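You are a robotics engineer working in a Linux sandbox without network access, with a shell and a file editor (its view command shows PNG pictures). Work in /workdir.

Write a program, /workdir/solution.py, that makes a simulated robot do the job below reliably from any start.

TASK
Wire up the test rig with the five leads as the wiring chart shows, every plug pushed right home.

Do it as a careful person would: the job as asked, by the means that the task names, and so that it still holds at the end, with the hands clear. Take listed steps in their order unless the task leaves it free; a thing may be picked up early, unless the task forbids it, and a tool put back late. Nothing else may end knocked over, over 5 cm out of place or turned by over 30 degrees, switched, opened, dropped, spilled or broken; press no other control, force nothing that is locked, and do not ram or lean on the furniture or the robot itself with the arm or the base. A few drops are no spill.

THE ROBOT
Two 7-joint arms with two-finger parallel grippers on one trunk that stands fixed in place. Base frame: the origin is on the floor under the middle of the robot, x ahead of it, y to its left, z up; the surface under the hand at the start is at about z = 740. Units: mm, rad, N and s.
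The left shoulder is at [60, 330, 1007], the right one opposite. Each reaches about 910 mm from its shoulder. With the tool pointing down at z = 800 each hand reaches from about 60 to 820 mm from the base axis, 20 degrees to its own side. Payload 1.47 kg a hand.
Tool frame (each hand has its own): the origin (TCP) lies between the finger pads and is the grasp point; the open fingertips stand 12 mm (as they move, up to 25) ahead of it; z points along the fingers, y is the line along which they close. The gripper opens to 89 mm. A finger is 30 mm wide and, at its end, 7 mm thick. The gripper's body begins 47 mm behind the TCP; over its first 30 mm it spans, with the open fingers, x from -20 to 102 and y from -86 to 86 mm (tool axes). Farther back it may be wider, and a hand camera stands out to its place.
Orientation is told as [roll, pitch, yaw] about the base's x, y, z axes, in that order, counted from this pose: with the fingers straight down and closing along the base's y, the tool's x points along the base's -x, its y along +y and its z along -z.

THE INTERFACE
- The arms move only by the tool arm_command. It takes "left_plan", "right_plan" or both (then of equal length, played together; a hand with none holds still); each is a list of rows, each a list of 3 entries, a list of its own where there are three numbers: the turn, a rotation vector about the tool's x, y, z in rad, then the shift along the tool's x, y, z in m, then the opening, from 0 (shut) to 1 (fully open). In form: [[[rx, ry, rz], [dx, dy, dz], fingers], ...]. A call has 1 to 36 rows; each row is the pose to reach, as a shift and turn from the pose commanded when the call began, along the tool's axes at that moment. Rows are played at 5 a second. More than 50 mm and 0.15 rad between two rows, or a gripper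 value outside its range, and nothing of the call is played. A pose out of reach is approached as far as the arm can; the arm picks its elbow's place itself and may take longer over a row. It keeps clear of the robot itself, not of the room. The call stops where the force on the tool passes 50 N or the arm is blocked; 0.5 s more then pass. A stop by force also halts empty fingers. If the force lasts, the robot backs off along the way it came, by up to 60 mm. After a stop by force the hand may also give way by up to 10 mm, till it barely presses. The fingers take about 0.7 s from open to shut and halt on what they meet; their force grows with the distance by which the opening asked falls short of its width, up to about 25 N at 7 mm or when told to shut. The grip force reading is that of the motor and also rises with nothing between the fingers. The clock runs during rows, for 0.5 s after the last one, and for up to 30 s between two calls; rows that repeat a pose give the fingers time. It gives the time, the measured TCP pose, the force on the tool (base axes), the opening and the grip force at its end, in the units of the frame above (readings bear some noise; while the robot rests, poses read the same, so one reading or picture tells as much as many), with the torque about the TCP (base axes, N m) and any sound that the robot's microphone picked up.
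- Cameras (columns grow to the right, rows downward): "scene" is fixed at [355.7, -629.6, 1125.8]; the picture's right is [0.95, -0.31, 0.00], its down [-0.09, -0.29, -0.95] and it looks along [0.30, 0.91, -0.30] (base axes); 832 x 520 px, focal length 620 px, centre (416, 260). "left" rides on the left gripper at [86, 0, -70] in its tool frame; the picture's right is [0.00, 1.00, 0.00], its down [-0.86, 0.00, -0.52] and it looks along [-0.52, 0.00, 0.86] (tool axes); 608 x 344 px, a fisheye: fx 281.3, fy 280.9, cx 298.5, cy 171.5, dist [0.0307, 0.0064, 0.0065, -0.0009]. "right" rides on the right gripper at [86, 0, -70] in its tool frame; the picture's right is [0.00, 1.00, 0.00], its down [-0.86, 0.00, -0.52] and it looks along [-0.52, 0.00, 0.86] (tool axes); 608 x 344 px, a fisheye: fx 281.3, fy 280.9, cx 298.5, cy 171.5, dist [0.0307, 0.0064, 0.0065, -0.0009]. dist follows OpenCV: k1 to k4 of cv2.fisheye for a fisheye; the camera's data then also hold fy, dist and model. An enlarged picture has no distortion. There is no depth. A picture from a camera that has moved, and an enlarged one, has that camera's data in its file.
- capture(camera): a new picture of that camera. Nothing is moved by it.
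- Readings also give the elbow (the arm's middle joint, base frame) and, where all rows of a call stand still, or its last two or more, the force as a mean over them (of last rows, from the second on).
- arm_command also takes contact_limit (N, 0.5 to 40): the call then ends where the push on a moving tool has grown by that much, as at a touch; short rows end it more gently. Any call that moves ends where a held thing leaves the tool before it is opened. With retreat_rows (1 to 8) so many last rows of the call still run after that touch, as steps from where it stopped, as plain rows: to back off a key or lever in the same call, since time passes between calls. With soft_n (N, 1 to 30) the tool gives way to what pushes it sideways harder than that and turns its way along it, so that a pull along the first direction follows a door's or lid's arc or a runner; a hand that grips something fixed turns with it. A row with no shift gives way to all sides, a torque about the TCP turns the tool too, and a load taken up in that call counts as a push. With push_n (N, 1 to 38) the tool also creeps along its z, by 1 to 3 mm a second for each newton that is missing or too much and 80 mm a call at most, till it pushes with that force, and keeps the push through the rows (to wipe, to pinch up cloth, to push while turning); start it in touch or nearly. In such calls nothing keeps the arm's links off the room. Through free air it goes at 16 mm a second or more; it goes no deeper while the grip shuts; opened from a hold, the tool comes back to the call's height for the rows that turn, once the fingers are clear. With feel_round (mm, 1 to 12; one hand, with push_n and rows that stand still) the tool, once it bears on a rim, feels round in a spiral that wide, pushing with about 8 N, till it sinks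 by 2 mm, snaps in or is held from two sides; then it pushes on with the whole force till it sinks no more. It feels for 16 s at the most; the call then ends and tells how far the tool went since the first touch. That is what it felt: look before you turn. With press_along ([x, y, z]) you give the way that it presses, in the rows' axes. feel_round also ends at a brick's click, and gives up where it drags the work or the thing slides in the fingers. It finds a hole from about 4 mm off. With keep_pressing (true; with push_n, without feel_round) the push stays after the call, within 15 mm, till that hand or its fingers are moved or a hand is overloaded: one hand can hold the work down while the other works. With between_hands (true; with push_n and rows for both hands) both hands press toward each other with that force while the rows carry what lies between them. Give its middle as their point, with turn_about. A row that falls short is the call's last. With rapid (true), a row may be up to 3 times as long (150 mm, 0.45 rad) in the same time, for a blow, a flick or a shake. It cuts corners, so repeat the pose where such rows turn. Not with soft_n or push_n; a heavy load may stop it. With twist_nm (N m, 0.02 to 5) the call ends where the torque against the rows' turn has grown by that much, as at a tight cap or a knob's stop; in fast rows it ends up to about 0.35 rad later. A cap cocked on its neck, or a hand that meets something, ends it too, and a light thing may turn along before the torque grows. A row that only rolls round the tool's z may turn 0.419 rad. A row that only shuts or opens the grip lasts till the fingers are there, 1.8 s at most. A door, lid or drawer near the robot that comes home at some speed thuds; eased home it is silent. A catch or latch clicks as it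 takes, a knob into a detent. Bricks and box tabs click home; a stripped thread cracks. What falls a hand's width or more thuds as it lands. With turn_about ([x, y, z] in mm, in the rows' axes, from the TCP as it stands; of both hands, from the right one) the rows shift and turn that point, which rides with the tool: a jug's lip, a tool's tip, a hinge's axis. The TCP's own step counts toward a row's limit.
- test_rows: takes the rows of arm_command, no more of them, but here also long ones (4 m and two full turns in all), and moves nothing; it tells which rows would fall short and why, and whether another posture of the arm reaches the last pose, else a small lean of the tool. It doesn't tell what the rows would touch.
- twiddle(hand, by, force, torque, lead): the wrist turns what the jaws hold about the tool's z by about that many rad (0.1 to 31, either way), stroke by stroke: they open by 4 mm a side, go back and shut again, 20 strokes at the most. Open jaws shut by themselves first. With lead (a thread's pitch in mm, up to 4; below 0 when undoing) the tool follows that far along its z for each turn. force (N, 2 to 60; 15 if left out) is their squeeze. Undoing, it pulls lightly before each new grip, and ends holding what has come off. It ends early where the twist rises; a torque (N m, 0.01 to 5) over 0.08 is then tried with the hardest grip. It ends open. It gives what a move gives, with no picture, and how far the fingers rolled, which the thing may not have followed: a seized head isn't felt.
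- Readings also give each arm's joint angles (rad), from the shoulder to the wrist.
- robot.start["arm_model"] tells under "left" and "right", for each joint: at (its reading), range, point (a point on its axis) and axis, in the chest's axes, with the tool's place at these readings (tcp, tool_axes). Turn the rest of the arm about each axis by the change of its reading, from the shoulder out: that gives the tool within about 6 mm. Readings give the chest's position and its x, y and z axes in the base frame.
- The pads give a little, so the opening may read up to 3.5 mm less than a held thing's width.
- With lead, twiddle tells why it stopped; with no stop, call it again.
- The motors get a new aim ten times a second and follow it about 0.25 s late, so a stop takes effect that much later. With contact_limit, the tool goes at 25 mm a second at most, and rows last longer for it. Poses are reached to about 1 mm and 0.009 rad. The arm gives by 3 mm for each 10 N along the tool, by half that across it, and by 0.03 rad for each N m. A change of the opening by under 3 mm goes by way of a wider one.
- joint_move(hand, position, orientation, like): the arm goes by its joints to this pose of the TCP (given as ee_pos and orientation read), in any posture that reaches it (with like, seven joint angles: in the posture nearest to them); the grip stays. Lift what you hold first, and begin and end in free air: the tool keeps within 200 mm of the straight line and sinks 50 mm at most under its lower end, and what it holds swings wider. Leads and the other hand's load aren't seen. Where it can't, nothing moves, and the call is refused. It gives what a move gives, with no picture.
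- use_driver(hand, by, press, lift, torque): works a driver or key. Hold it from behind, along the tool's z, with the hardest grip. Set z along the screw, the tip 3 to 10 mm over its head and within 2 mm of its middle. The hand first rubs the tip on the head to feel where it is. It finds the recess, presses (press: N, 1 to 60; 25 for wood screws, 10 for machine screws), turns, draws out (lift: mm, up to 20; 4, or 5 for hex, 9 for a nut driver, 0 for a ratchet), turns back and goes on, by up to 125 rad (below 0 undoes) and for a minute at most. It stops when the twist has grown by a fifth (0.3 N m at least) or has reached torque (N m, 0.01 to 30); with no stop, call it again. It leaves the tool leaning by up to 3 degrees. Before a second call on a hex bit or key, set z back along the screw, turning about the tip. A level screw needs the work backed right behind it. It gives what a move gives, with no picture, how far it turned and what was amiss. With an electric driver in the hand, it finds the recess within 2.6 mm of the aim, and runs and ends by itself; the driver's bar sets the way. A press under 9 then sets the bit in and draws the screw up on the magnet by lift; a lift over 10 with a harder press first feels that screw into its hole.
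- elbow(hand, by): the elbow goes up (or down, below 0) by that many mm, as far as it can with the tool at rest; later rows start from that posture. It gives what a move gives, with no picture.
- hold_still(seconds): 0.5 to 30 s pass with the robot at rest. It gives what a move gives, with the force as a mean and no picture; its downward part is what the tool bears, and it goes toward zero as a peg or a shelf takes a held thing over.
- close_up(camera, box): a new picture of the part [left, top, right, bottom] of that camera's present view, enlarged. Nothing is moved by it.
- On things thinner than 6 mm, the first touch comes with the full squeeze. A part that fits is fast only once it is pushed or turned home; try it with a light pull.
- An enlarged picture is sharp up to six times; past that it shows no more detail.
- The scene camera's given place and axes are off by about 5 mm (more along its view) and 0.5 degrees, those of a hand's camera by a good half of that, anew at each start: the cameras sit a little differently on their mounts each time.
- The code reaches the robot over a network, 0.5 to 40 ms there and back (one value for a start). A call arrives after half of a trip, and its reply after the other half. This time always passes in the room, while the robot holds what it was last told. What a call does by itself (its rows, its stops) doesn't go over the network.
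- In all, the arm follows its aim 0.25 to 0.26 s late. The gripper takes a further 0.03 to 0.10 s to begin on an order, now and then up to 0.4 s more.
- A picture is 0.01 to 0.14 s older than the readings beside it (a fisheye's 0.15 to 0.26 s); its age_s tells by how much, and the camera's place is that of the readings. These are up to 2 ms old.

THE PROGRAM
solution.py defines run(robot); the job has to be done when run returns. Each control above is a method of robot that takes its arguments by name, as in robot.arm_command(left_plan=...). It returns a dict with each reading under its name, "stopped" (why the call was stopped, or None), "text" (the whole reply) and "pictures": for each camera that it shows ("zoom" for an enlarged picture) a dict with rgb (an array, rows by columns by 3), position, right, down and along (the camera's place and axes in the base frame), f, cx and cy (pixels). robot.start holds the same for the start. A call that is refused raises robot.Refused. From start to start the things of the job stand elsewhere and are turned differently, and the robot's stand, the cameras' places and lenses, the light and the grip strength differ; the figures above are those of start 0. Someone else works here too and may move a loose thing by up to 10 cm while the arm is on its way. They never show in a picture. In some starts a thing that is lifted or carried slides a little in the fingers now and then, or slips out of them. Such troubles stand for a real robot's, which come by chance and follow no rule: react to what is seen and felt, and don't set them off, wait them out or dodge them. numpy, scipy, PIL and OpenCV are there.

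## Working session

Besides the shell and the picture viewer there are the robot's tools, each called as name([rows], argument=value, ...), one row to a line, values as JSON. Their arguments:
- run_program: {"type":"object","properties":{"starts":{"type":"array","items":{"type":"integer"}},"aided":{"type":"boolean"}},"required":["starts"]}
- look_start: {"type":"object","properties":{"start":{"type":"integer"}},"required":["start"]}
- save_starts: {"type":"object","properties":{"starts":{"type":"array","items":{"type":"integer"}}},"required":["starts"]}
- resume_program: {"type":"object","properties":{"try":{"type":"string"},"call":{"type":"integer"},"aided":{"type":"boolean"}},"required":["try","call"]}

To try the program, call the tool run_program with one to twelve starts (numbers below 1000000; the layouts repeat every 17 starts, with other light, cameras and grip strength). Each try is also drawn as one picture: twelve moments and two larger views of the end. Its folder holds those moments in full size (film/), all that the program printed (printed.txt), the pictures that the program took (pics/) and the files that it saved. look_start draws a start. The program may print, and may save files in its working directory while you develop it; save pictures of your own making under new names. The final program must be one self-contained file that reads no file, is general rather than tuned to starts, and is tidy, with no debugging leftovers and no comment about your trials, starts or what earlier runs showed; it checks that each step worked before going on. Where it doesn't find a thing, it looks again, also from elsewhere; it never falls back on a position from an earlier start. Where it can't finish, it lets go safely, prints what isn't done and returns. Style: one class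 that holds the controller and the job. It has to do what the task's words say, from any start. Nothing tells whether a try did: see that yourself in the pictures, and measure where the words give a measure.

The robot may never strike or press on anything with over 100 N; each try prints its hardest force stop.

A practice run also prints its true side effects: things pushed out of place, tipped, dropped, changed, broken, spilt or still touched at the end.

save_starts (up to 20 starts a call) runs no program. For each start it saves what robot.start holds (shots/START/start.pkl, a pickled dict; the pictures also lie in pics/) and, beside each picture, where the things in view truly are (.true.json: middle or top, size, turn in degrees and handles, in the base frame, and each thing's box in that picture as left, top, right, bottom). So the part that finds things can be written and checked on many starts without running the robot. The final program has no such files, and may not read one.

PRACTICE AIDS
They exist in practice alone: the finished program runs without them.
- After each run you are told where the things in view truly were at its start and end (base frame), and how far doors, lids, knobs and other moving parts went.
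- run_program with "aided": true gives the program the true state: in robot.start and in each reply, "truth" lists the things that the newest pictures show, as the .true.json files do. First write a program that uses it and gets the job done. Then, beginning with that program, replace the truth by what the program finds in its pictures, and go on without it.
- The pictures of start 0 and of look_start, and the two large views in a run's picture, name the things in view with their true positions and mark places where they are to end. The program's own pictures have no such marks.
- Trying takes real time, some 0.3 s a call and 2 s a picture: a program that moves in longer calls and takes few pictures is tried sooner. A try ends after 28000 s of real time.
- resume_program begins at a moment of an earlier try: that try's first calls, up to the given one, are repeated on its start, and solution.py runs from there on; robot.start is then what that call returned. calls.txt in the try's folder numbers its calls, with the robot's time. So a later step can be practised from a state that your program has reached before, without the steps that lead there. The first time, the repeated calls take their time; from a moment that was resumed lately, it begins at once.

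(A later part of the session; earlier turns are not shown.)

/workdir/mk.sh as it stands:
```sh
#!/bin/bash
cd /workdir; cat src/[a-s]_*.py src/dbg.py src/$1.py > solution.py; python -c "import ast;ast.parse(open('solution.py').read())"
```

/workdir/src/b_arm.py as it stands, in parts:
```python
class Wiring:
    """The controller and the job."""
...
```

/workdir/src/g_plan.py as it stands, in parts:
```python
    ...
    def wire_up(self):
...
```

```bash
cd /workdir; cat src/f_hand.py src/g_plan.py src/dbg.py src/t_run.py
```

```text
    # ---------------------------------------------------------------- handling plugs

    def plug_pose(self, hand, kind, at, yaw, lift=0.0):
        """The base-frame pose of a plug whose body's middle is `lift` over this place on the bench."""
        rig, (length, _, height) = self.rig[hand], PLUG[kind][0]
        axes = axes_of(rig[3] + yaw)
        return self.from_rig(rig, np.r_[at, height / 2 + lift]) + axes[:, 0] * length / 2, axes

    @staticmethod
    def usual_grip(kind, tips=TIP_GAP):
        """A plug's pose in the tool's frame when taken with the fingertips `tips` over the bench."""
        tool = tool_axes(0, GRIP_LEAN)
        tips_middle = np.array([-GRIP_BACK, 0, tips - PLUG[kind][0][2] / 2])
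        return tool.T @ -tips_middle + (0, 0, FINGER_REACH), tool.T

    @staticmethod
    def tool_pose(grip, origin, axes):
        """The tool's pose that brings a plug held with this grip to that pose."""
        tool = axes @ grip[1].T
        return origin - tool @ grip[0], tool

    def held_pose(self, hand):
        tcp, tool = self.pose(hand)
        return tcp + tool @ self.grip[0], tool @ self.grip[1]

    def holds(self, hand, kind):
        return abs(self.state[hand + "_opening"] - PLUG[kind][0][1]) < 1.5

    def pick(self, hand, plug, tips):
        """Look at a plug from close by and take it between the fingers, leaving it on the bench."""
        kind = plug["kind"]
        origin, axes = self.plug_pose(hand, kind, plug["at"], plug["yaw"])
        tcp, tool = self.tool_pose(self.usual_grip(kind, tips), origin, axes)
        self.travel(hand, tcp + 110 * UP, tool, opening=PLUG[kind][0][1] + 11, rest=0)
        self.travel(hand, tcp + 48 * UP, rest=6)
        view = self.look(hand, (208, 70, 388, 250))
        origin, axes, share = self.search_plug(view, kind, origin, self.rig[hand][3] + plug["yaw"])
        if share < 0.65:
            raise Trouble(f"a {kind} plug is not where it was seen")
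        level = axes_of(np.arctan2(axes[1, 0], axes[0, 0]))
        origin[2] = BENCH_Z + PLUG[kind][0][2] / 2
        tcp, tool = self.tool_pose(self.usual_grip(kind, tips), origin, level)
        self.travel(hand, tcp + 42 * UP, tool, rest=0)
        if not self.move(hand, tcp, pace=8, contact_limit=3):
            height = self.pose(hand)[0][2]
            if height > tcp[2] - tips + 6.5:
                raise Trouble(f"the fingers met something beside a {kind} plug")
            self.move(hand, np.r_[tcp[:2], height + 0.5])
        self.move(hand, opening=0, rest=2)
        tcp, tool = self.pose(hand)
        self.grip = (tool.T @ (origin - tcp) * (1, 0, 1), self.usual_grip(kind)[1])
        if not self.holds(hand, kind):
            raise Trouble(f"the fingers did not shut on the {kind} plug alone")

    def see_grip(self, hand, kind):
        """Measure how the plug sits in the fingers. Gives the picture."""
        view = self.look(hand, (223, 180, 373, 330))
        side = PLUG[kind][0][1] / 2 - ROUNDING - 0.3

        def beyond_pads(points):
            return (points[:, 0] > -3.5) | (np.abs(points[:, 1]) < side)

        origin, axes = self.held_pose(hand)
        for _ in range(2):
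            origin, axes, share = self.fit_plug(view, kind, origin, axes,
                                                np.array([2, 1, 2, 0.03, 0.08, 0.02]), beyond_pads)
        tcp, tool = self.pose(hand)
        print('   grip', kind, axes.T @ (origin - self.held_pose(hand)[0]), turn_of(self.held_pose(hand)[1].T @ axes) * 100, round(share, 2))  #DBG
        self.grip = (tool.T @ (origin - tcp), tool.T @ axes)
        return view

    def before_socket(self, hand, kind, mouth, gap):
        """The tool's pose with the held plug's nose `gap` before a socket's mouth."""
        axes = axes_of(self.rig[hand][3])
        return self.tool_pose(self.grip, mouth - axes[:, 0] * (PLUG[kind][1][0] + gap), axes)

    def sight(self, hand, name):
        """Hold the plug before a socket and measure both in one picture. Gives the socket's mouth."""
        (y, kind), rig = SOCKETS[name], self.rig[hand]
        mouth = self.from_rig(rig, (0, y, SOCKET_HEIGHT))
        self.carry(hand, kind, *self.before_socket(hand, kind, mouth, 24), pace=15, rest=6)
        view = self.see_grip(hand, kind)
        seen = self.rim_middle(view, rig, name)
        if seen is None or np.linalg.norm(seen - mouth) > 1: print('   mouth', name, None if seen is None else seen - mouth)  #DBG
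        return mouth if seen is None else seen

    def nose_from(self, hand, kind, mouth):
        """Where the held plug's tip is, seen from a socket's mouth along the rig's axes."""
        origin, axes = self.held_pose(hand)
        return (origin + axes[:, 0] * PLUG[kind][1][0] - mouth) @ axes_of(self.rig[hand][3])

    def enter(self, hand, kind, mouth):
        """Feed the nose into the socket, making up for the arm's small errors. True once it is in."""
        across = axes_of(self.rig[hand][3]) * (0, 1, 1)
        aim = mouth
        for _ in range(5):
            for _ in range(3):
                self.carry(hand, kind, *self.before_socket(hand, kind, aim, 3), pace=8)
                error = across @ self.nose_from(hand, kind, mouth)
                if np.linalg.norm(error) < 1.2:
                    break
                aim = aim - 0.5 * error
            self.move(hand, *self.before_socket(hand, kind, aim, -4), pace=2.5, contact_limit=12)
            nose = self.nose_from(hand, kind, mouth)
            print('   enter', error, nose)  #DBG
            if nose[0] > 1.6:
                return True
            aim = aim - 0.6 * across @ nose
        return False

    def push_home(self, hand, kind, mouth):
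        """Push the plug in to its stop. True if its catch was heard to take."""
        nose, heard = PLUG[kind][1][0], False
        for excess in (5, 8):
            self.move(hand, *self.before_socket(hand, kind, mouth, -nose - excess), pace=3, rest=2,
                      contact_limit=32)
            heard = heard or "snap" in self.state["text"]
            print('   home', self.nose_from(hand, kind, mouth) - (nose, 0, 0), self.force(hand), heard)  #DBG
            if heard and self.nose_from(hand, kind, mouth)[0] > nose - 1.2 and self.force(hand)[0] < -10:
                break
        eased = self.nose_from(hand, kind, mouth)[0] + 0.5
        self.move(hand, *self.before_socket(hand, kind, mouth, -eased))
        return heard

    def insert(self, hand, name):
        kind = SOCKETS[name][1]
        for _ in range(3):
            mouth = self.sight(hand, name)
            if self.enter(hand, kind, mouth) and self.push_home(hand, kind, mouth):
                self.wired.add(name)
                self.let_go(hand, kind)
                return
        raise Trouble(f"the plug did not go into {name}")

    def carry(self, hand, kind, position, axes, **options):
        self.travel(hand, position, axes, **options)
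        if not self.holds(hand, kind):
            raise Trouble(f"the {kind} plug left the fingers")

    def lay_down(self, hand, kind, at, yaw):
        """Carry the held plug over a place and set it down there."""
        position, axes = self.tool_pose(self.grip, *self.plug_pose(hand, kind, at, yaw))
        self.carry(hand, kind, position + CARRY * UP, axes, pace=25)
        self.move(hand, position + 0.5 * UP, pace=10, contact_limit=3)
        self.let_go(hand, kind)

    def let_go(self, hand, kind):
        self.move(hand, opening=PLUG[kind][0][1] + 10, rest=2)
        self.rise(hand, 870)

    # ---------------------------------------------------------------- planning

    def clearance(self, places, lead, leads):
        """The distance of places from the other leads, loose or wired."""
        distance = np.full(len(places), 100.0)
        for pair in CHART:
            if self.wired.issuperset(pair):
                distance = np.minimum(distance, from_loop(pair, places))
        for other in leads:
            if other is not lead:
                points = [end["at"] + (0, side) for end in other["ends"] if end for side in (-8, 8)]
                if other["course"] is not None:
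                    points.extend(evenly(other["course"])[::4])
                distance = np.minimum(distance, cdist(places, points).min(axis=1))
        return distance

    def first_steps(self, lead, leads, pair, resting=None):
        """Plan how to walk a lead, plug by plug, into a pair of sockets, or else to a resting
        place whose cost `resting` gives. Returns [(cost in all, side, goal)], the best first."""
        ends = lead["ends"]
        spots = np.array(list(itertools.product(range(-195, -50, 20), range(-590, 11, 20))), float)
        nodes = np.vstack([spots, [seat(name) for name in pair], [end["at"] for end in ends]])
        count = len(spots)
        clear = self.clearance(spots, lead, leads)
        landing = np.full((2, len(nodes)), np.inf)
        for side in (0, 1):
            landing[side, :count] = (1 + 5 * np.clip(1 - clear / 32, 0, 2) + np.clip(0.3 - clear / 160, 0, 0.3)
                                     + 0.0005 * np.linalg.norm(spots - seat(pair[side]), axis=1))
            landing[side, count + side] = 1 if resting is None else np.inf
        apart = nodes[:, None] - nodes
        spread = np.linalg.norm(apart, axis=-1)
        shape = np.where((apart[..., 1] >= 44) & (spread <= SPAN),
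                         0.3 * np.clip((spread - 110) / 55, 0, 1) ** 2 + 0.2 * (apart[..., 0] / 150) ** 2
                         + 0.01 * np.maximum(60 - apart[..., 1], 0), np.inf)
        now = [count + side + (0 if "wired" in ends[side] else 2) for side in (0, 1)]
        to_go = np.full(shape.shape, np.inf)
        if resting is None:
            to_go[count, count + 1] = 0
        else:
            left, right = np.nonzero(np.isfinite(shape))
            to_go[left, right] = resting(nodes[left], nodes[right])
        for _ in range(7):
            by_left = np.tile((landing[0][:, None] + shape + to_go).min(axis=0), (len(nodes), 1))
            by_left[count] = np.inf
            to_go = np.minimum(to_go, by_left)
            by_right = np.tile((landing[1] + shape + to_go).min(axis=1)[:, None], len(nodes))
            by_right[:, count + 1] = np.inf
            to_go = np.minimum(to_go, by_right)
        totals = [landing[0] + (shape + to_go)[:, now[1]], landing[1] + (shape + to_go)[now[0]]]
        steps = [(total + self.awkwardness(ends[side], lead, leads), side, spots[node] if node < count else pair[side])
                 for side in (0, 1) if "wired" not in ends[side]
                 for node, total in enumerate(totals[side]) if np.isfinite(total)]
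        return sorted(steps, key=lambda step: step[0])

    def awkwardness(self, plug, lead, leads):
        """How much better it is to begin with a lead's other plug."""
        return 0.02 * max(26 - self.clearance(plug["at"][None], lead, leads)[0], 0) + self.failures(plug)

    def failures(self, plug):
        return sum(np.linalg.norm(plug["at"] - place) < 12 for place in self.misses)

    def resting_cost(self, lead, leads, favoured, pair):
        """A cost function for the places where a lead may wait while `favoured` is wired to a pair."""
        taken = np.zeros((MAP_X[1] - MAP_X[0], MAP_Y[1] - MAP_Y[0]), np.float32)
        for other in sorted(leads, key=lambda other: other is favoured):
            if other is not lead and other["course"] is not None:
                corners = [np.int32(other["course"][:, ::-1] - (MAP_Y[0], MAP_X[0]))]
                weight = 6 if other is favoured else 2.5
                cv2.polylines(cv2.fillPoly(taken, corners, weight), corners, True, weight, 28)
        still_open = [other for other in CHART if not self.wired.issuperset(other)]

        def cost(left, right):
            radius = (left[:, 1] - right[:, 1]) / 2
            bend = (left[:, 0] + right[:, 0]) / 2 - 147 + np.pi / 2 * radius
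            points = [np.c_[end[:, 0] + part * (bend - end[:, 0]), end[:, 1]]
                      for end in (left, right) for part in (-0.2, 0.2, 0.6, 1)]
            points += [np.c_[bend, right[:, 1] + radius] + radius[:, None] * heading(np.pi + turn)
                       for turn in (-0.8, 0, 0.8)]
            total = self.on_map(taken, points).max(axis=0) + 0.005 * np.abs(left[:, 0] - right[:, 0])
            for end in (left, right):
                total += 6 * (from_loop(pair, end) < COVER + 6)
                total += 1.2 * np.any([from_loop(other, end) < COVER + 6 for other in still_open
                                       if other not in lead["pairs"]], axis=0)
            return total + 0.005 * np.min([np.abs(left[:, 1] + right[:, 1] - (seat(a) + seat(b))[1]) / 2
                                           for a, b in lead["pairs"]], axis=0)

        return cost

    @staticmethod
    def in_the_way(lead, leads, pair):
        """The leads to move before this one is wired to a pair, the topmost first: those that lie
        on it, and those whose plugs its loop would cover."""
        order, seen = [], []

        def visit(other):
            if not any(other is known for known in seen):
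                seen.append(other)
                for upper in other["under"]:
                    visit(upper)
                order.append(other)

        for other in leads:
            covered = any(end and "wired" not in end and from_loop(pair, end["at"]) < COVER
                          for end in other["ends"])
            if other is not lead and (covered or any(other is upper for upper in lead["under"])):
                visit(other)
        return [other for other in order if other["course"] is not None]

    def choices(self, leads):
        """[(lead, its possible next steps)] for the jobs that are open, the most promising first."""
        found = []
        for lead in leads:
            for pair in lead["pairs"] if all(lead["ends"]) else ():
                plans = [(lead, self.first_steps(lead, leads, pair))]
                half_wired = lead["course"] is None
                if not half_wired and self.detours < 14:
                    plans = [(other, self.first_steps(other, leads, other["pairs"][0],
                                                      self.resting_cost(other, leads, lead, pair)))
                             for other in self.in_the_way(lead, leads, pair)] + plans
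                if all(steps for _, steps in plans):
                    cost = sum(steps[0][0] for _, steps in plans) + 2 * len(plans) - 100 * half_wired
                    found.append((cost, *plans[0], pair, len(plans)))
        found.sort(key=lambda item: item[0])
        print('  jobs', [(round(float(f[0]), 1), f[3][0], f[4]) for f in found[:4]])  #DBG
        return [(item[1], item[2]) for item in found]

    def route(self, hand, plug, goal, yaw, via=None):
        """The tool's poses for taking a plug to a socket or to a place on the bench."""
        kind = plug["kind"]
        lift = SOCKET_HEIGHT - 6 if isinstance(goal, str) else 0
        at = seat(goal) if isinstance(goal, str) else goal
        stops = [(plug["at"], plug["yaw"], 110), (plug["at"], plug["yaw"], 0), (plug["at"], plug["yaw"], CARRY)]
        stops += [] if via is None else [(via, yaw, CARRY)]
        stops += [(at - (35 if lift else 0, 0), yaw, CARRY), (at, yaw, lift), (at, yaw, 110)]
        return [self.tool_pose(self.usual_grip(kind), *self.plug_pose(hand, kind, *stop)) for stop in stops]

    def able_hand(self, plug, goal, yaw, via=None):
        """The hand that can take a plug there, or None."""
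        for hand in HANDS if plug["at"][1] > -480 else HANDS[::-1]:
            if self.best_posture(hand, self.route(hand, plug, goal, yaw, via)) is not None:
                return hand
        return None

    def graspable(self, plug):
        return self.failures(plug) < 3 and any(
            self.best_posture(hand, self.route(hand, plug, plug["at"], plug["yaw"])[:2]) is not None
            for hand in HANDS)

    def next_move(self, leads):
        """(lead, plug, hand, goal, yaw, via) of the best move that an arm can make, or None."""
        for lead, steps in self.choices(leads):
            free = [side for side in (0, 1) if "wired" not in lead["ends"][side]]
            able = [side for side in free if self.graspable(lead["ends"][side])]
            if len(able) == 1 and len(free) == 2:
                move = self.dragging_move(lead, leads, able[0])
                if move:
                    return move
            for _, side, goal in [step for step in steps if step[1] in able][:15]:
                plug = lead["ends"][side]
                for yaw in [0.0] if isinstance(goal, str) else [0.0, plug["yaw"] / 3, plug["yaw"] * 2 / 3]:
                    hand = self.able_hand(plug, goal, yaw)
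                    if hand:
                        return lead, plug, hand, goal, yaw, None
        for lead in leads:
            if not all(lead["ends"]) and lead["ends"][0] and "wired" not in lead["ends"][0]:
                move = self.dragging_move(lead, leads, 0)
                if move:
                    return move
        return None

    def dragging_move(self, lead, leads, side):
        """A move of one plug that draws the other, which cannot be taken, out into the open."""
        plug, other = lead["ends"][side], lead["ends"][1 - side]
        stuck = other["at"] if other else plug["at"] - 150 * heading(plug["yaw"])
        way = np.array([-130.0, np.clip(stuck[1] + (200 if side == 0 else -200), -480, -100)]) - stuck
        way /= np.linalg.norm(way)
        via = np.clip(stuck + 245 * way, (-200, -590), (-60, 0))
        spots = np.array([stuck + 155 * way + shift for shift in itertools.product((-40, -20, 0, 20, 40), repeat=2)])
        spots = np.clip(spots, (-195, -590), (-55, 10))
        cost = np.linalg.norm(spots - stuck - 155 * way, axis=1) / 8 - np.minimum(self.clearance(spots, lead, leads), 35)
        for goal in spots[np.argsort(cost)[:4]]:
            hand = self.able_hand(plug, goal, 0.0, via)
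            if hand:
                return lead, plug, hand, goal, 0.0, via
        return None

    # ---------------------------------------------------------------- the job

    def make_move(self, leads, lead, plug, hand, goal, yaw, via):
        """Take a plug and put it into a socket or on another place of the bench."""
        kind = plug["kind"]
        touched = [end["at"][1] for end in lead["ends"] if end] + ([] if via is None else [via[1]])
        touched.append((seat(goal) if isinstance(goal, str) else goal)[1])
        for y in list(self.pictures):
            if min(touched) - 170 < y < max(touched) + 170:
                del self.pictures[y]
        self.prepare(hand, self.route(hand, plug, goal, yaw, via))
        try:
            self.pick(hand, plug, TIP_GAP if self.failures(plug) == 0 else 5.5)
        except Trouble:
            self.misses.append(plug["at"])
            raise
        self.carry(hand, kind, self.aim[hand][0] + CARRY * UP, None, pace=20, rest=0)
        if via is not None:
            self.carry(hand, kind, *self.tool_pose(self.grip, *self.plug_pose(hand, kind, via, yaw, CARRY)), pace=20)
        if not isinstance(goal, str):
            self.lay_down(hand, kind, goal, yaw)
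            return
        try:
            self.carry(hand, kind, *self.tool_pose(self.grip, *self.plug_pose(hand, kind, seat(goal) - (35, 0), 0.0, CARRY)),
                       pace=25, rest=0)
            self.insert(hand, goal)
            self.detours = 0
        except Trouble:
            if self.holds(hand, kind):
                self.move(hand, *self.tool_pose(self.grip, *self.plug_pose(hand, kind, seat(goal) - (35, 0), 0.0, 30)), pace=8)
                self.lay_down(hand, kind, seat(goal) - (60, 0), 0.0)
            raise

    def wire_up(self):
        self.find_rig()
        if not self.calibrate("right", self.rig["left"]):
            raise Trouble("the right camera did not find the sockets")
        for _ in range(60):
            if self.wired.issuperset(USED):
                break
            hand = "left"
            try:
                self.survey()
                leads = self.find_leads()
                print('t', self.state['t'], ' '.join(l['kind'][0] + ''.join('(?)' if not e else '(W)' if 'wired' in e else '(%d,%d,%d)' % (*e['at'], np.degrees(e['yaw'])) for e in l['ends']) + ''.join('<' + u['kind'][0] for u in l['under']) for l in leads))  #DBG
                move = self.next_move(leads)
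                if move is None:
                    raise RuntimeError("no move")
                hand = move[2]
                print(' MOVE', hand, move[1]['kind'], move[1]['at'].round(), '->', move[3], move[4], move[5])  #DBG
                self.detours += 1
                self.make_move(leads, *move)
            except Trouble as trouble:
                print("Trying again:", trouble)
                self.pictures.clear()
                self.move(hand, opening=max(self.state[hand + "_opening"] + 10, 26), rest=2)
        for hand in HANDS:
            self.park(hand)

import pickle as _pk, time as _time
np.set_printoptions(precision=2, suppress=True, linewidth=170)
_LOG = []
_look, _move = Wiring.look, Wiring.move
def _look2(self, hand, box):
    import inspect
    v = _look(self, hand, box)
    tag = [f.function for f in inspect.stack()[1:5]]
    _LOG.append(dict(tag=tag, hand=hand, raw=dict(v["raw"], rgb=cv2.imencode('.png', v["rgb"].astype(np.uint8))[1]), mount=self.mount[hand].copy(), rig=self.rig.get(hand), t=self.state["t"], truth=getattr(self, 'last_truth', None), note=getattr(self, 'note', None)))
    with open('log.pkl', 'ab') as f: _pk.dump(_LOG[-1], f)
    if 0: print('   [look', len(_LOG) - 1, tag[0], tag[1], 't', self.state['t'], ']')
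    return v
Wiring.look = _look2
class _Spy:
    def __init__(s, r): s.r = r; s.start = r.start; s.Refused = r.Refused; s.owner = None
    def __getattr__(s, n):
        f = getattr(s.r, n)
        def g(**kw):
            out = f(**kw)
            if 'truth' in out and s.owner is not None and n == 'close_up': s.owner.last_truth = out['truth']
            if n != 'close_up':
                extra = [x for x in out['text'].split('\n') if not x.startswith(('t:', 'left_', 'right_', 'chest', 'left joints', 'right joints', 'stops so', 'hardest'))]
                if extra: print('      >', out.get('t'), n, [x[:60] for x in extra])
            if 0 and n == 'joint_move': print('      jm', kw['hand'], np.array(kw['like']), np.array(out[kw['hand'] + '_joint angles']))
            return out
        return g

def run(robot):
    spy = _Spy(robot); w = Wiring(spy); spy.owner = w
    w.wire_up()
```

View /workdir/runs/014_start1/film.png

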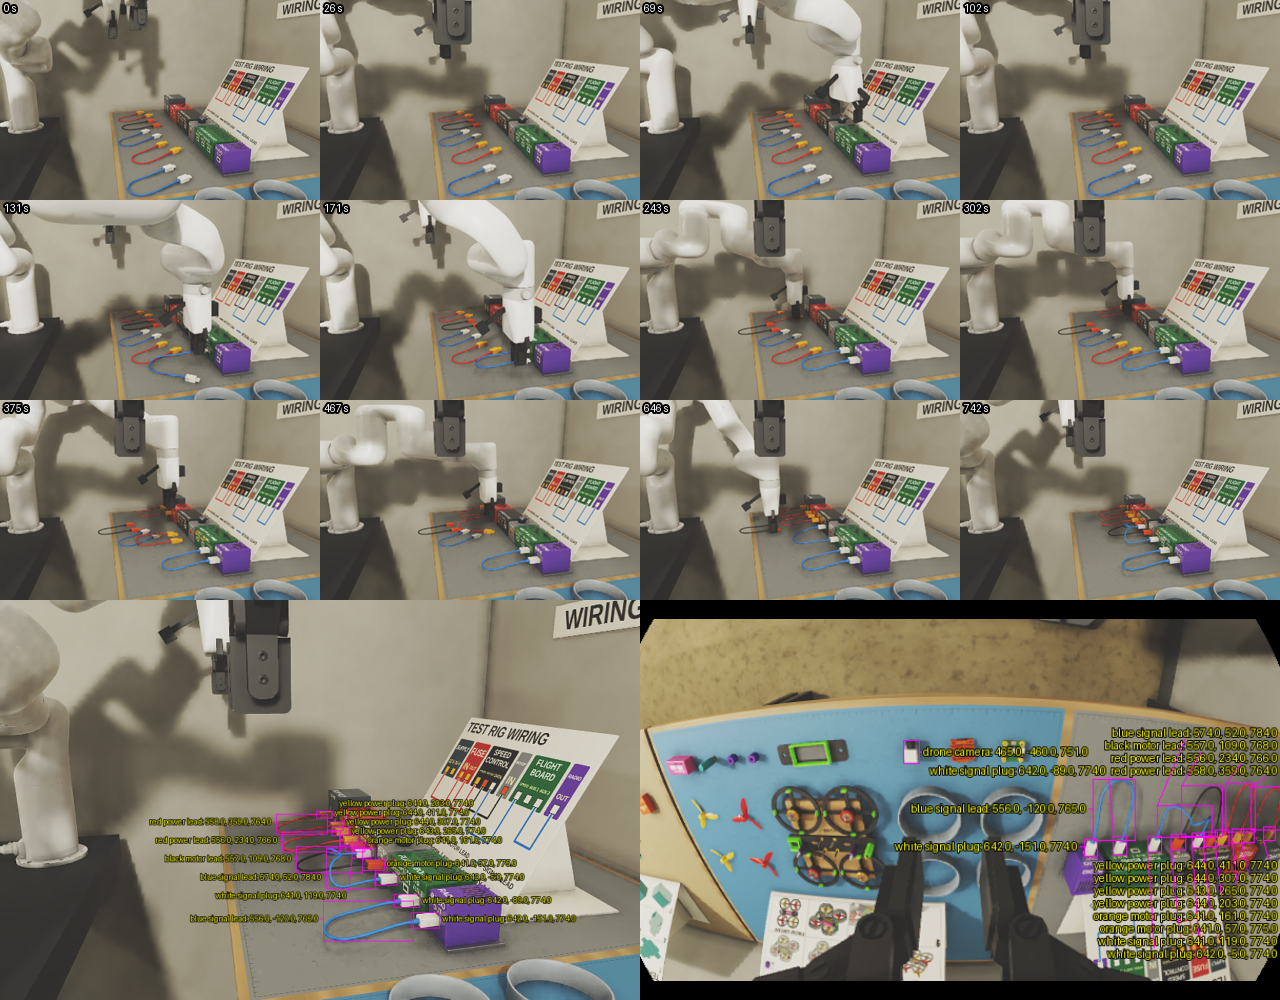

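```bash
cd /workdir; ls runs/014_start1 runs/014_start1/film; cat runs/014_start1/printed.txt | cut -c1-220 | head -120; cat lg.py off.py
```

```text
runs/014_start1:
calls.txt
film
film.png
log.pkl
pics
printed.txt
solution.py

runs/014_start1/film:
00_0s.png
01_26s.png
02_69s.png
03_102s.png
04_131s.png
05_171s.png
06_243s.png
07_302s.png
08_375s.png
09_467s.png
10_646s.png
11_742s.png
t 105.0 p(-121,20,27)(-91,-36,27) s(-140,-237,29)(-108,-292,29) s(-125,-527,20)(-102,-587,20) p(-108,-371,28)(-78,-427,28) m(-95,-113,9)(-83,-176,10)
  jobs [(4.1, 'AUX 2', 1), (10.0, '12 V', 2), (10.1, 'MOTOR', 2), (10.8, 'DATA', 2)]
 MOVE right signal [-125. -527.] -> AUX 2 0.0 None
   grip signal [-0.27  0.42  0.27] [-0.54  0.42  0.1 ] 0.92
   enter [ 0.    0.66 -0.17] [2.33 0.23 0.24]
      > 134.5 arm_command ['heard: snap']
   home [-0.13  0.21 -0.19] [-13.6  -3.4   4.4] True
t 146.1 p(-121,20,27)(-91,-36,27) s(-140,-237,29)(-108,-292,29) p(-108,-370,28)(-78,-427,28) m(-95,-113,9)(-83,-176,10) s(W)(-79,-593,-40)
  jobs [(-97.0, 'AUX 2', 1), (10.0, '12 V', 2), (10.1, 'MOTOR', 2), (10.8, 'DATA', 2)]
 MOVE right signal [ -80. -594.] -> RADIO OUT 0.0 None
   grip signal [0.17 0.09 0.81] [ 0.12  0.38 -0.79] 0.96
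   enter [ 0.   0.5 -0.1] [1.84 0.04 0.38]
      > 175.0 arm_command ['heard: snap']
   home [ 0.02 -0.68  0.35] [-12.5  -2.7   6.9] True
t 187.9 p(-121,20,27)(-91,-36,27) s(-140,-237,29)(-108,-292,29) p(-108,-370,28)(-78,-427,28) m(-95,-113,9)(-83,-176,10)
  jobs [(10.0, '12 V', 2), (10.1, 'MOTOR', 2), (10.8, 'DATA', 2), (13.6, 'FUSE OUT', 2)]
 MOVE left motor [ -84. -176.] -> [-175. -210.] 0.0 None
t 216.5 s(-140,-237,30)(-107,-292,29) p(-121,20,27)(-91,-36,27) p(-108,-370,28)(-78,-427,28) m(-188,-141,9)(-174,-210,2)
  jobs [(5.1, '12 V', 1), (8.6, 'FUSE OUT', 1), (10.0, 'MOTOR', 2), (10.8, 'DATA', 2)]
 MOVE left power [-92. -36.] -> [-55. -70.] 0.0 None
      > 243.1 arm_command ['stopped in row 8 (left hand): the force on the tool changed ']
t 248.3 p(-118,18,40)(-56,-71,14) s(-140,-237,30)(-107,-292,29) p(-108,-370,28)(-78,-427,28) m(-188,-141,9)(-174,-210,2)
  jobs [(4.0, '12 V', 1), (8.6, 'FUSE OUT', 1), (10.0, 'MOTOR', 2), (10.8, 'DATA', 2)]
 MOVE left power [-118.   19.] -> 12 V 0.0 None
   grip power [-0.69  0.77  0.05] [-0.49  0.38  0.01] 0.95
   enter [ 0.    0.49 -0.67] [2.7  0.53 0.03]
      > 270.9 arm_command ['heard: snap']
   home [-0.82  0.89  0.11] [-15.2  -1.8   6.3] True
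t 277.6 s(-140,-237,30)(-107,-292,29) p(-108,-370,28)(-78,-427,28) m(-188,-141,9)(-174,-210,2) p(W)(-40,-74,-15)
  jobs [(-97.0, '12 V', 1), (8.6, 'FUSE OUT', 1), (10.0, 'MOTOR', 2), (10.8, 'DATA', 2)]
 MOVE left power [-40. -74.] -> FUSE IN 0.0 None
   grip power [-0.41  0.52  0.08] [ 0.44  0.8  -0.29] 0.95
   enter [-0.   -0.36 -0.77] [3.38 0.25 0.13]
      > 299.4 arm_command ['heard: snap']
   home [-0.73  0.36  0.3 ] [-18.7  -1.2   8.6] True
t 306.1 s(-140,-237,30)(-107,-292,29) p(-108,-370,28)(-78,-427,28) m(-188,-141,9)(-174,-210,2)
  jobs [(8.6, 'FUSE OUT', 1), (10.0, 'MOTOR', 2), (10.8, 'DATA', 2)]
 MOVE left power [-109. -371.] -> [ -55. -290.] 0.0 None
t 343.6 p(-54,-291,1)(-72,-408,-29) s(-139,-237,30)(-108,-292,29)<p m(-188,-141,9)(-174,-211,2)
  jobs [(7.4, 'FUSE OUT', 1), (11.5, 'DATA', 2), (17.9, 'MOTOR', 3)]
 MOVE left power [ -72. -408.] -> [ -55. -350.] 0.0 None
t 370.5 p(-54,-292,5)(-55,-351,1) s(-140,-236,30)(-108,-292,29)<p m(-188,-141,9)(-174,-210,2)
  jobs [(6.3, 'FUSE OUT', 1), (11.8, 'DATA', 2), (17.8, 'MOTOR', 3)]
 MOVE left power [ -54. -293.] -> [ -55. -210.] 0.0 None
t 403.6 s(-139,-237,30)(-108,-292,29)<p p(-52,-210,0)(-74,-317,-27) m(-188,-141,9)(-174,-210,2)<p
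  jobs [(5.2, 'FUSE OUT', 1), (13.3, 'DATA', 2), (20.8, 'MOTOR', 3)]
 MOVE left power [ -74. -317.] -> [ -55. -270.] 0.0 None
t 442.4 s(-140,-236,30)(-108,-292,30)<p p(-52,-210,1)(-55,-271,1) m(-188,-141,9)(-174,-210,2)<p
  jobs [(4.1, 'FUSE OUT', 1), (11.9, 'DATA', 2), (18.9, 'MOTOR', 3)]
 MOVE left power [ -53. -210.] -> FUSE OUT 0.0 None
   grip power [-0.38  0.44 -0.08] [-0.5   0.44 -0.52] 0.95
   enter [ 0.    0.05 -0.76] [3.33 0.4  0.04]
      > 464.4 arm_command ['heard: snap']
   home [-0.66  0.87  0.31] [-16.8  -1.1   5.7] True
t 477.1 s(-140,-236,30)(-108,-292,30) m(-187,-141,9)(-174,-210,2) p(W)(-54,-257,-31)
  jobs [(-97.0, 'FUSE OUT', 1), (5.2, 'DATA', 1), (9.9, 'MOTOR', 2)]
 MOVE left power [ -55. -257.] -> POWER 0.0 None
   grip power [-0.3   0.35 -0.12] [ 1.23  1.33 -0.4 ] 0.97
   enter [-0.   -0.01 -0.38] [2.59 0.64 0.29]
      > 498.0 arm_command ['heard: snap']
   home [-0.43  0.41  0.49] [-20.1   1.1   6.6] True
t 511.0 s(-140,-237,30)(-108,-292,30) m(-187,-141,9)(-174,-210,2)
  jobs [(5.2, 'DATA', 1), (11.6, 'MOTOR', 2)]
 MOVE left signal [-108. -292.] -> [ -95. -350.] 0.0 None
t 547.5 s(-137,-238,41)(-93,-350,2) m(-187,-141,9)(-174,-210,2)
  jobs [(4.1, 'DATA', 1), (10.1, 'MOTOR', 2)]
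 MOVE left signal [-137. -239.] -> DATA 0.0 None
   grip signal [ 0.4   0.28 -0.23] [ 0.2   0.44 -0.07] 1.0
   enter [ 0.    0.33 -0.24] [ 2.25 -0.22 -0.14]
      > 568.1 arm_command ['heard: snap']
   home [ 0.08 -0.2  -0.28] [-12.1   2.2   4.5] True
t 578.7 m(-187,-141,9)(-174,-210,2) s(W)(-54,-371,-22)
  jobs [(-97.0, 'DATA', 1), (6.7, 'MOTOR', 1)]
 MOVE left signal [ -55. -371.] -> SPEED 0.0 None
   grip signal [-0.09  0.35 -0.16] [0.4  0.89 0.69] 0.96
   enter [ 0.    0.23 -0.54] [ 1.76 -0.67 -0.04]
      > 598.7 arm_command ['heard: snap']
   home [-0.58 -0.21 -0.25] [-9.1  4.   5.5] True
   home [ 0.32 -0.23 -0.3 ] [-16.3   6.7   7.3] True
t 610.3 m(-187,-141,9)(-174,-210,2)
  jobs [(6.9, 'MOTOR', 1)]
 MOVE left motor [-188. -142.] -> [-175. -150.] 0.0 None
t 637.7 m(-174,-150,0)(-173,-210,-1)
  jobs [(5.8, 'MOTOR', 1)]
 MOVE left motor [-173. -210.] -> [-155. -310.] 0.0 None
      > 654.4 arm_command ['stopped in row 8 (left hand): the force on the tool changed ']
t 664.4 m(-178,-178,38)(-155,-309,-1)
  jobs [(4.4, 'MOTOR', 1)]
 MOVE left motor [-179. -178.] -> MOTOR 0.0 None
   grip motor [0.08 0.69 0.34] [-1.08  0.44  0.06] 0.95
   enter [0.   0.34 0.14] [ 1.64 -0.04  0.36]
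      > 687.6 arm_command ['heard: snap']
   home [-0.42  0.43  0.27] [-13.9   2.9   5.9] True
t 699.9 m(W)(-113,-350,-57)
  jobs [(-96.3, 'MOTOR', 1)]
 MOVE left motor [-113. -351.] -> MOTOR IN 0.0 None
      > 718.2 arm_command ['stopped in row 7 (left hand): the force on the tool changed ']
   grip motor [0.   0.72 0.47] [  0.11 -14.95   0.86] 0.74
      > 729.4 arm_command ['stopped in row 4 (left hand): the force on the tool changed ']
   enter [ 0.    1.02 -0.59] [1.44 0.3  0.41]
   enter [ 0.    0.31 -0.87] [ 1.76 -0.03  0.13]
      > 733.3 arm_command ['heard: snap']
   home [-1.35 -0.19 -0.18] [-15.4   1.1   5.9] True
   home [-1.29 -0.26 -0.32] [-24.9   3.2   9.2] True
import pickle, cv2, numpy as np, sys
sys.path.insert(0,'/workdir')
def read(path):
    out=[]
    with open(path+'/log.pkl','rb') as f:
        while True:
            try: d=pickle.load(f)
            except EOFError: break
            if 'raw' in d: d['raw']['rgb']=cv2.imdecode(d['raw']['rgb'],1).astype(np.float32)
            out.append(d)
    return out
def save(p,im): cv2.imwrite(p,np.ascontiguousarray(np.clip(im,0,255).astype(np.uint8)[:,:,::-1]))
def montage(ims,n,size=None):
    ims=[np.clip(i,0,255).astype(np.uint8) for i in ims]
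    if size: ims=[cv2.resize(i,size,interpolation=cv2.INTER_AREA) for i in ims]
    h=max(i.shape[0] for i in ims); w=max(i.shape[1] for i in ims)
    out=np.zeros((h*((len(ims)+n-1)//n),w*n,3),np.uint8)
    for k,i in enumerate(ims): out[k//n*h:k//n*h+i.shape[0],k%n*w:k%n*w+i.shape[1]]=i
    return out
import glob, numpy as np, cv2, pickle
from lg import *
np.set_printoptions(precision=2, suppress=True, linewidth=170)
src=''.join(open(f).read() for f in sorted(glob.glob('/workdir/src/[a-z]_*.py')) if not f.split('/')[-1].startswith('t_'))
exec(compile(src,'sol','exec'))
class FakeRobot:
    start=pickle.load(open('/workdir/shots/0/start.pkl','rb'))
W=Wiring(FakeRobot())
KIND={'yellow':'power','orange':'motor','white':'signal'}
def view_of(d): return dict(remounted(d['raw'],d['mount']),raw=d['raw'])
def true_pose(t):
    k=KIND[t['name'].split()[0]]; yaw=np.radians(t['yaw']+90); R=axes_of(yaw)
    o=np.array(t['centre'])+R[:,0]*((PLUG[k][0][0]-PLUG[k][1][0])/2); o[2]=740+PLUG[k][0][2]/2
    return k,o,R
RUNS=['008_start0','008_start5','009_start1','009_start2','009_start3','009_start6','009_start7','009_start8','009_start9','009_start11']
def draw(v,W,z=1):
    im=np.clip(v['rgb'],0,255).astype(np.uint8).copy()
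    e,p,w,m,n=W.dbg
    for a,b,c,d in zip(e,p,w,m):
        cv2.circle(im,tuple((a*16).astype(int).tolist()),20,(0,255,0) if abs(d)<2*n else (255,0,255),-1,cv2.LINE_AA,4)
    return im
```

```bash
cd /workdir; cat > src/dbg.py <<'EOF'

import pickle as _pk, time as _time, builtins as _bi, traceback as _tb
np.set_printoptions(precision=2, suppress=True, linewidth=170)
_N = [0]
def print(*a, **k):
    with open('dbg.txt', 'a') as f: _bi.print(*a, file=f, **k)
_look = Wiring.look
def _look2(self, hand, box):
    import inspect
    v = _look(self, hand, box)
    tag = [f.function for f in inspect.stack()[1:5]]
    d = dict(tag=tag, hand=hand, raw=dict(v["raw"], rgb=cv2.imencode('.png', v["rgb"].astype(np.uint8))[1]), mount=self.mount[hand].copy(), rig=self.rig.get(hand), t=self.state["t"], truth=getattr(self, 'last_truth', None), wired=set(self.wired), grip=self.grip, call=self.robot.calls)
    with open('log.pkl', 'ab') as f: _pk.dump(d, f)
    if tag[0] != 'look_from': print('   [look', _N[0], tag[0], 'call', self.robot.calls, ']')
    _N[0] += 1
    return v
Wiring.look = _look2
class _Spy:
    def __init__(s, r): s.r = r; s.start = r.start; s.Refused = r.Refused; s.owner = None; s.calls = 0
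    def __getattr__(s, n):
        f = getattr(s.r, n)
        def g(**kw):
            s.calls += 1
            out = f(**kw)
            if 'truth' in out and s.owner is not None and n == 'close_up': s.owner.last_truth = out['truth']
            if n != 'close_up':
                extra = [x for x in out['text'].split('\n') if not x.startswith(('t:', 'left_', 'right_', 'chest', 'left joints', 'right joints', 'stops so', 'hardest'))]
                if extra: print('      >', out.get('t'), s.calls, n, [x[:90] for x in extra])
            return out
        return g
EOF
cat > src/t_run.py <<'EOF'

def run(robot):
    spy = _Spy(robot); w = Wiring(spy); spy.owner = w
    try:
        w.wire_up()
    except Exception:
        print(_tb.format_exc()); _bi.print(_tb.format_exc()[-200:])
    _bi.print('wired', len(w.wired), 'looks', _N[0])
EOF
./mk.sh t_run
```

```text
(no output)
```

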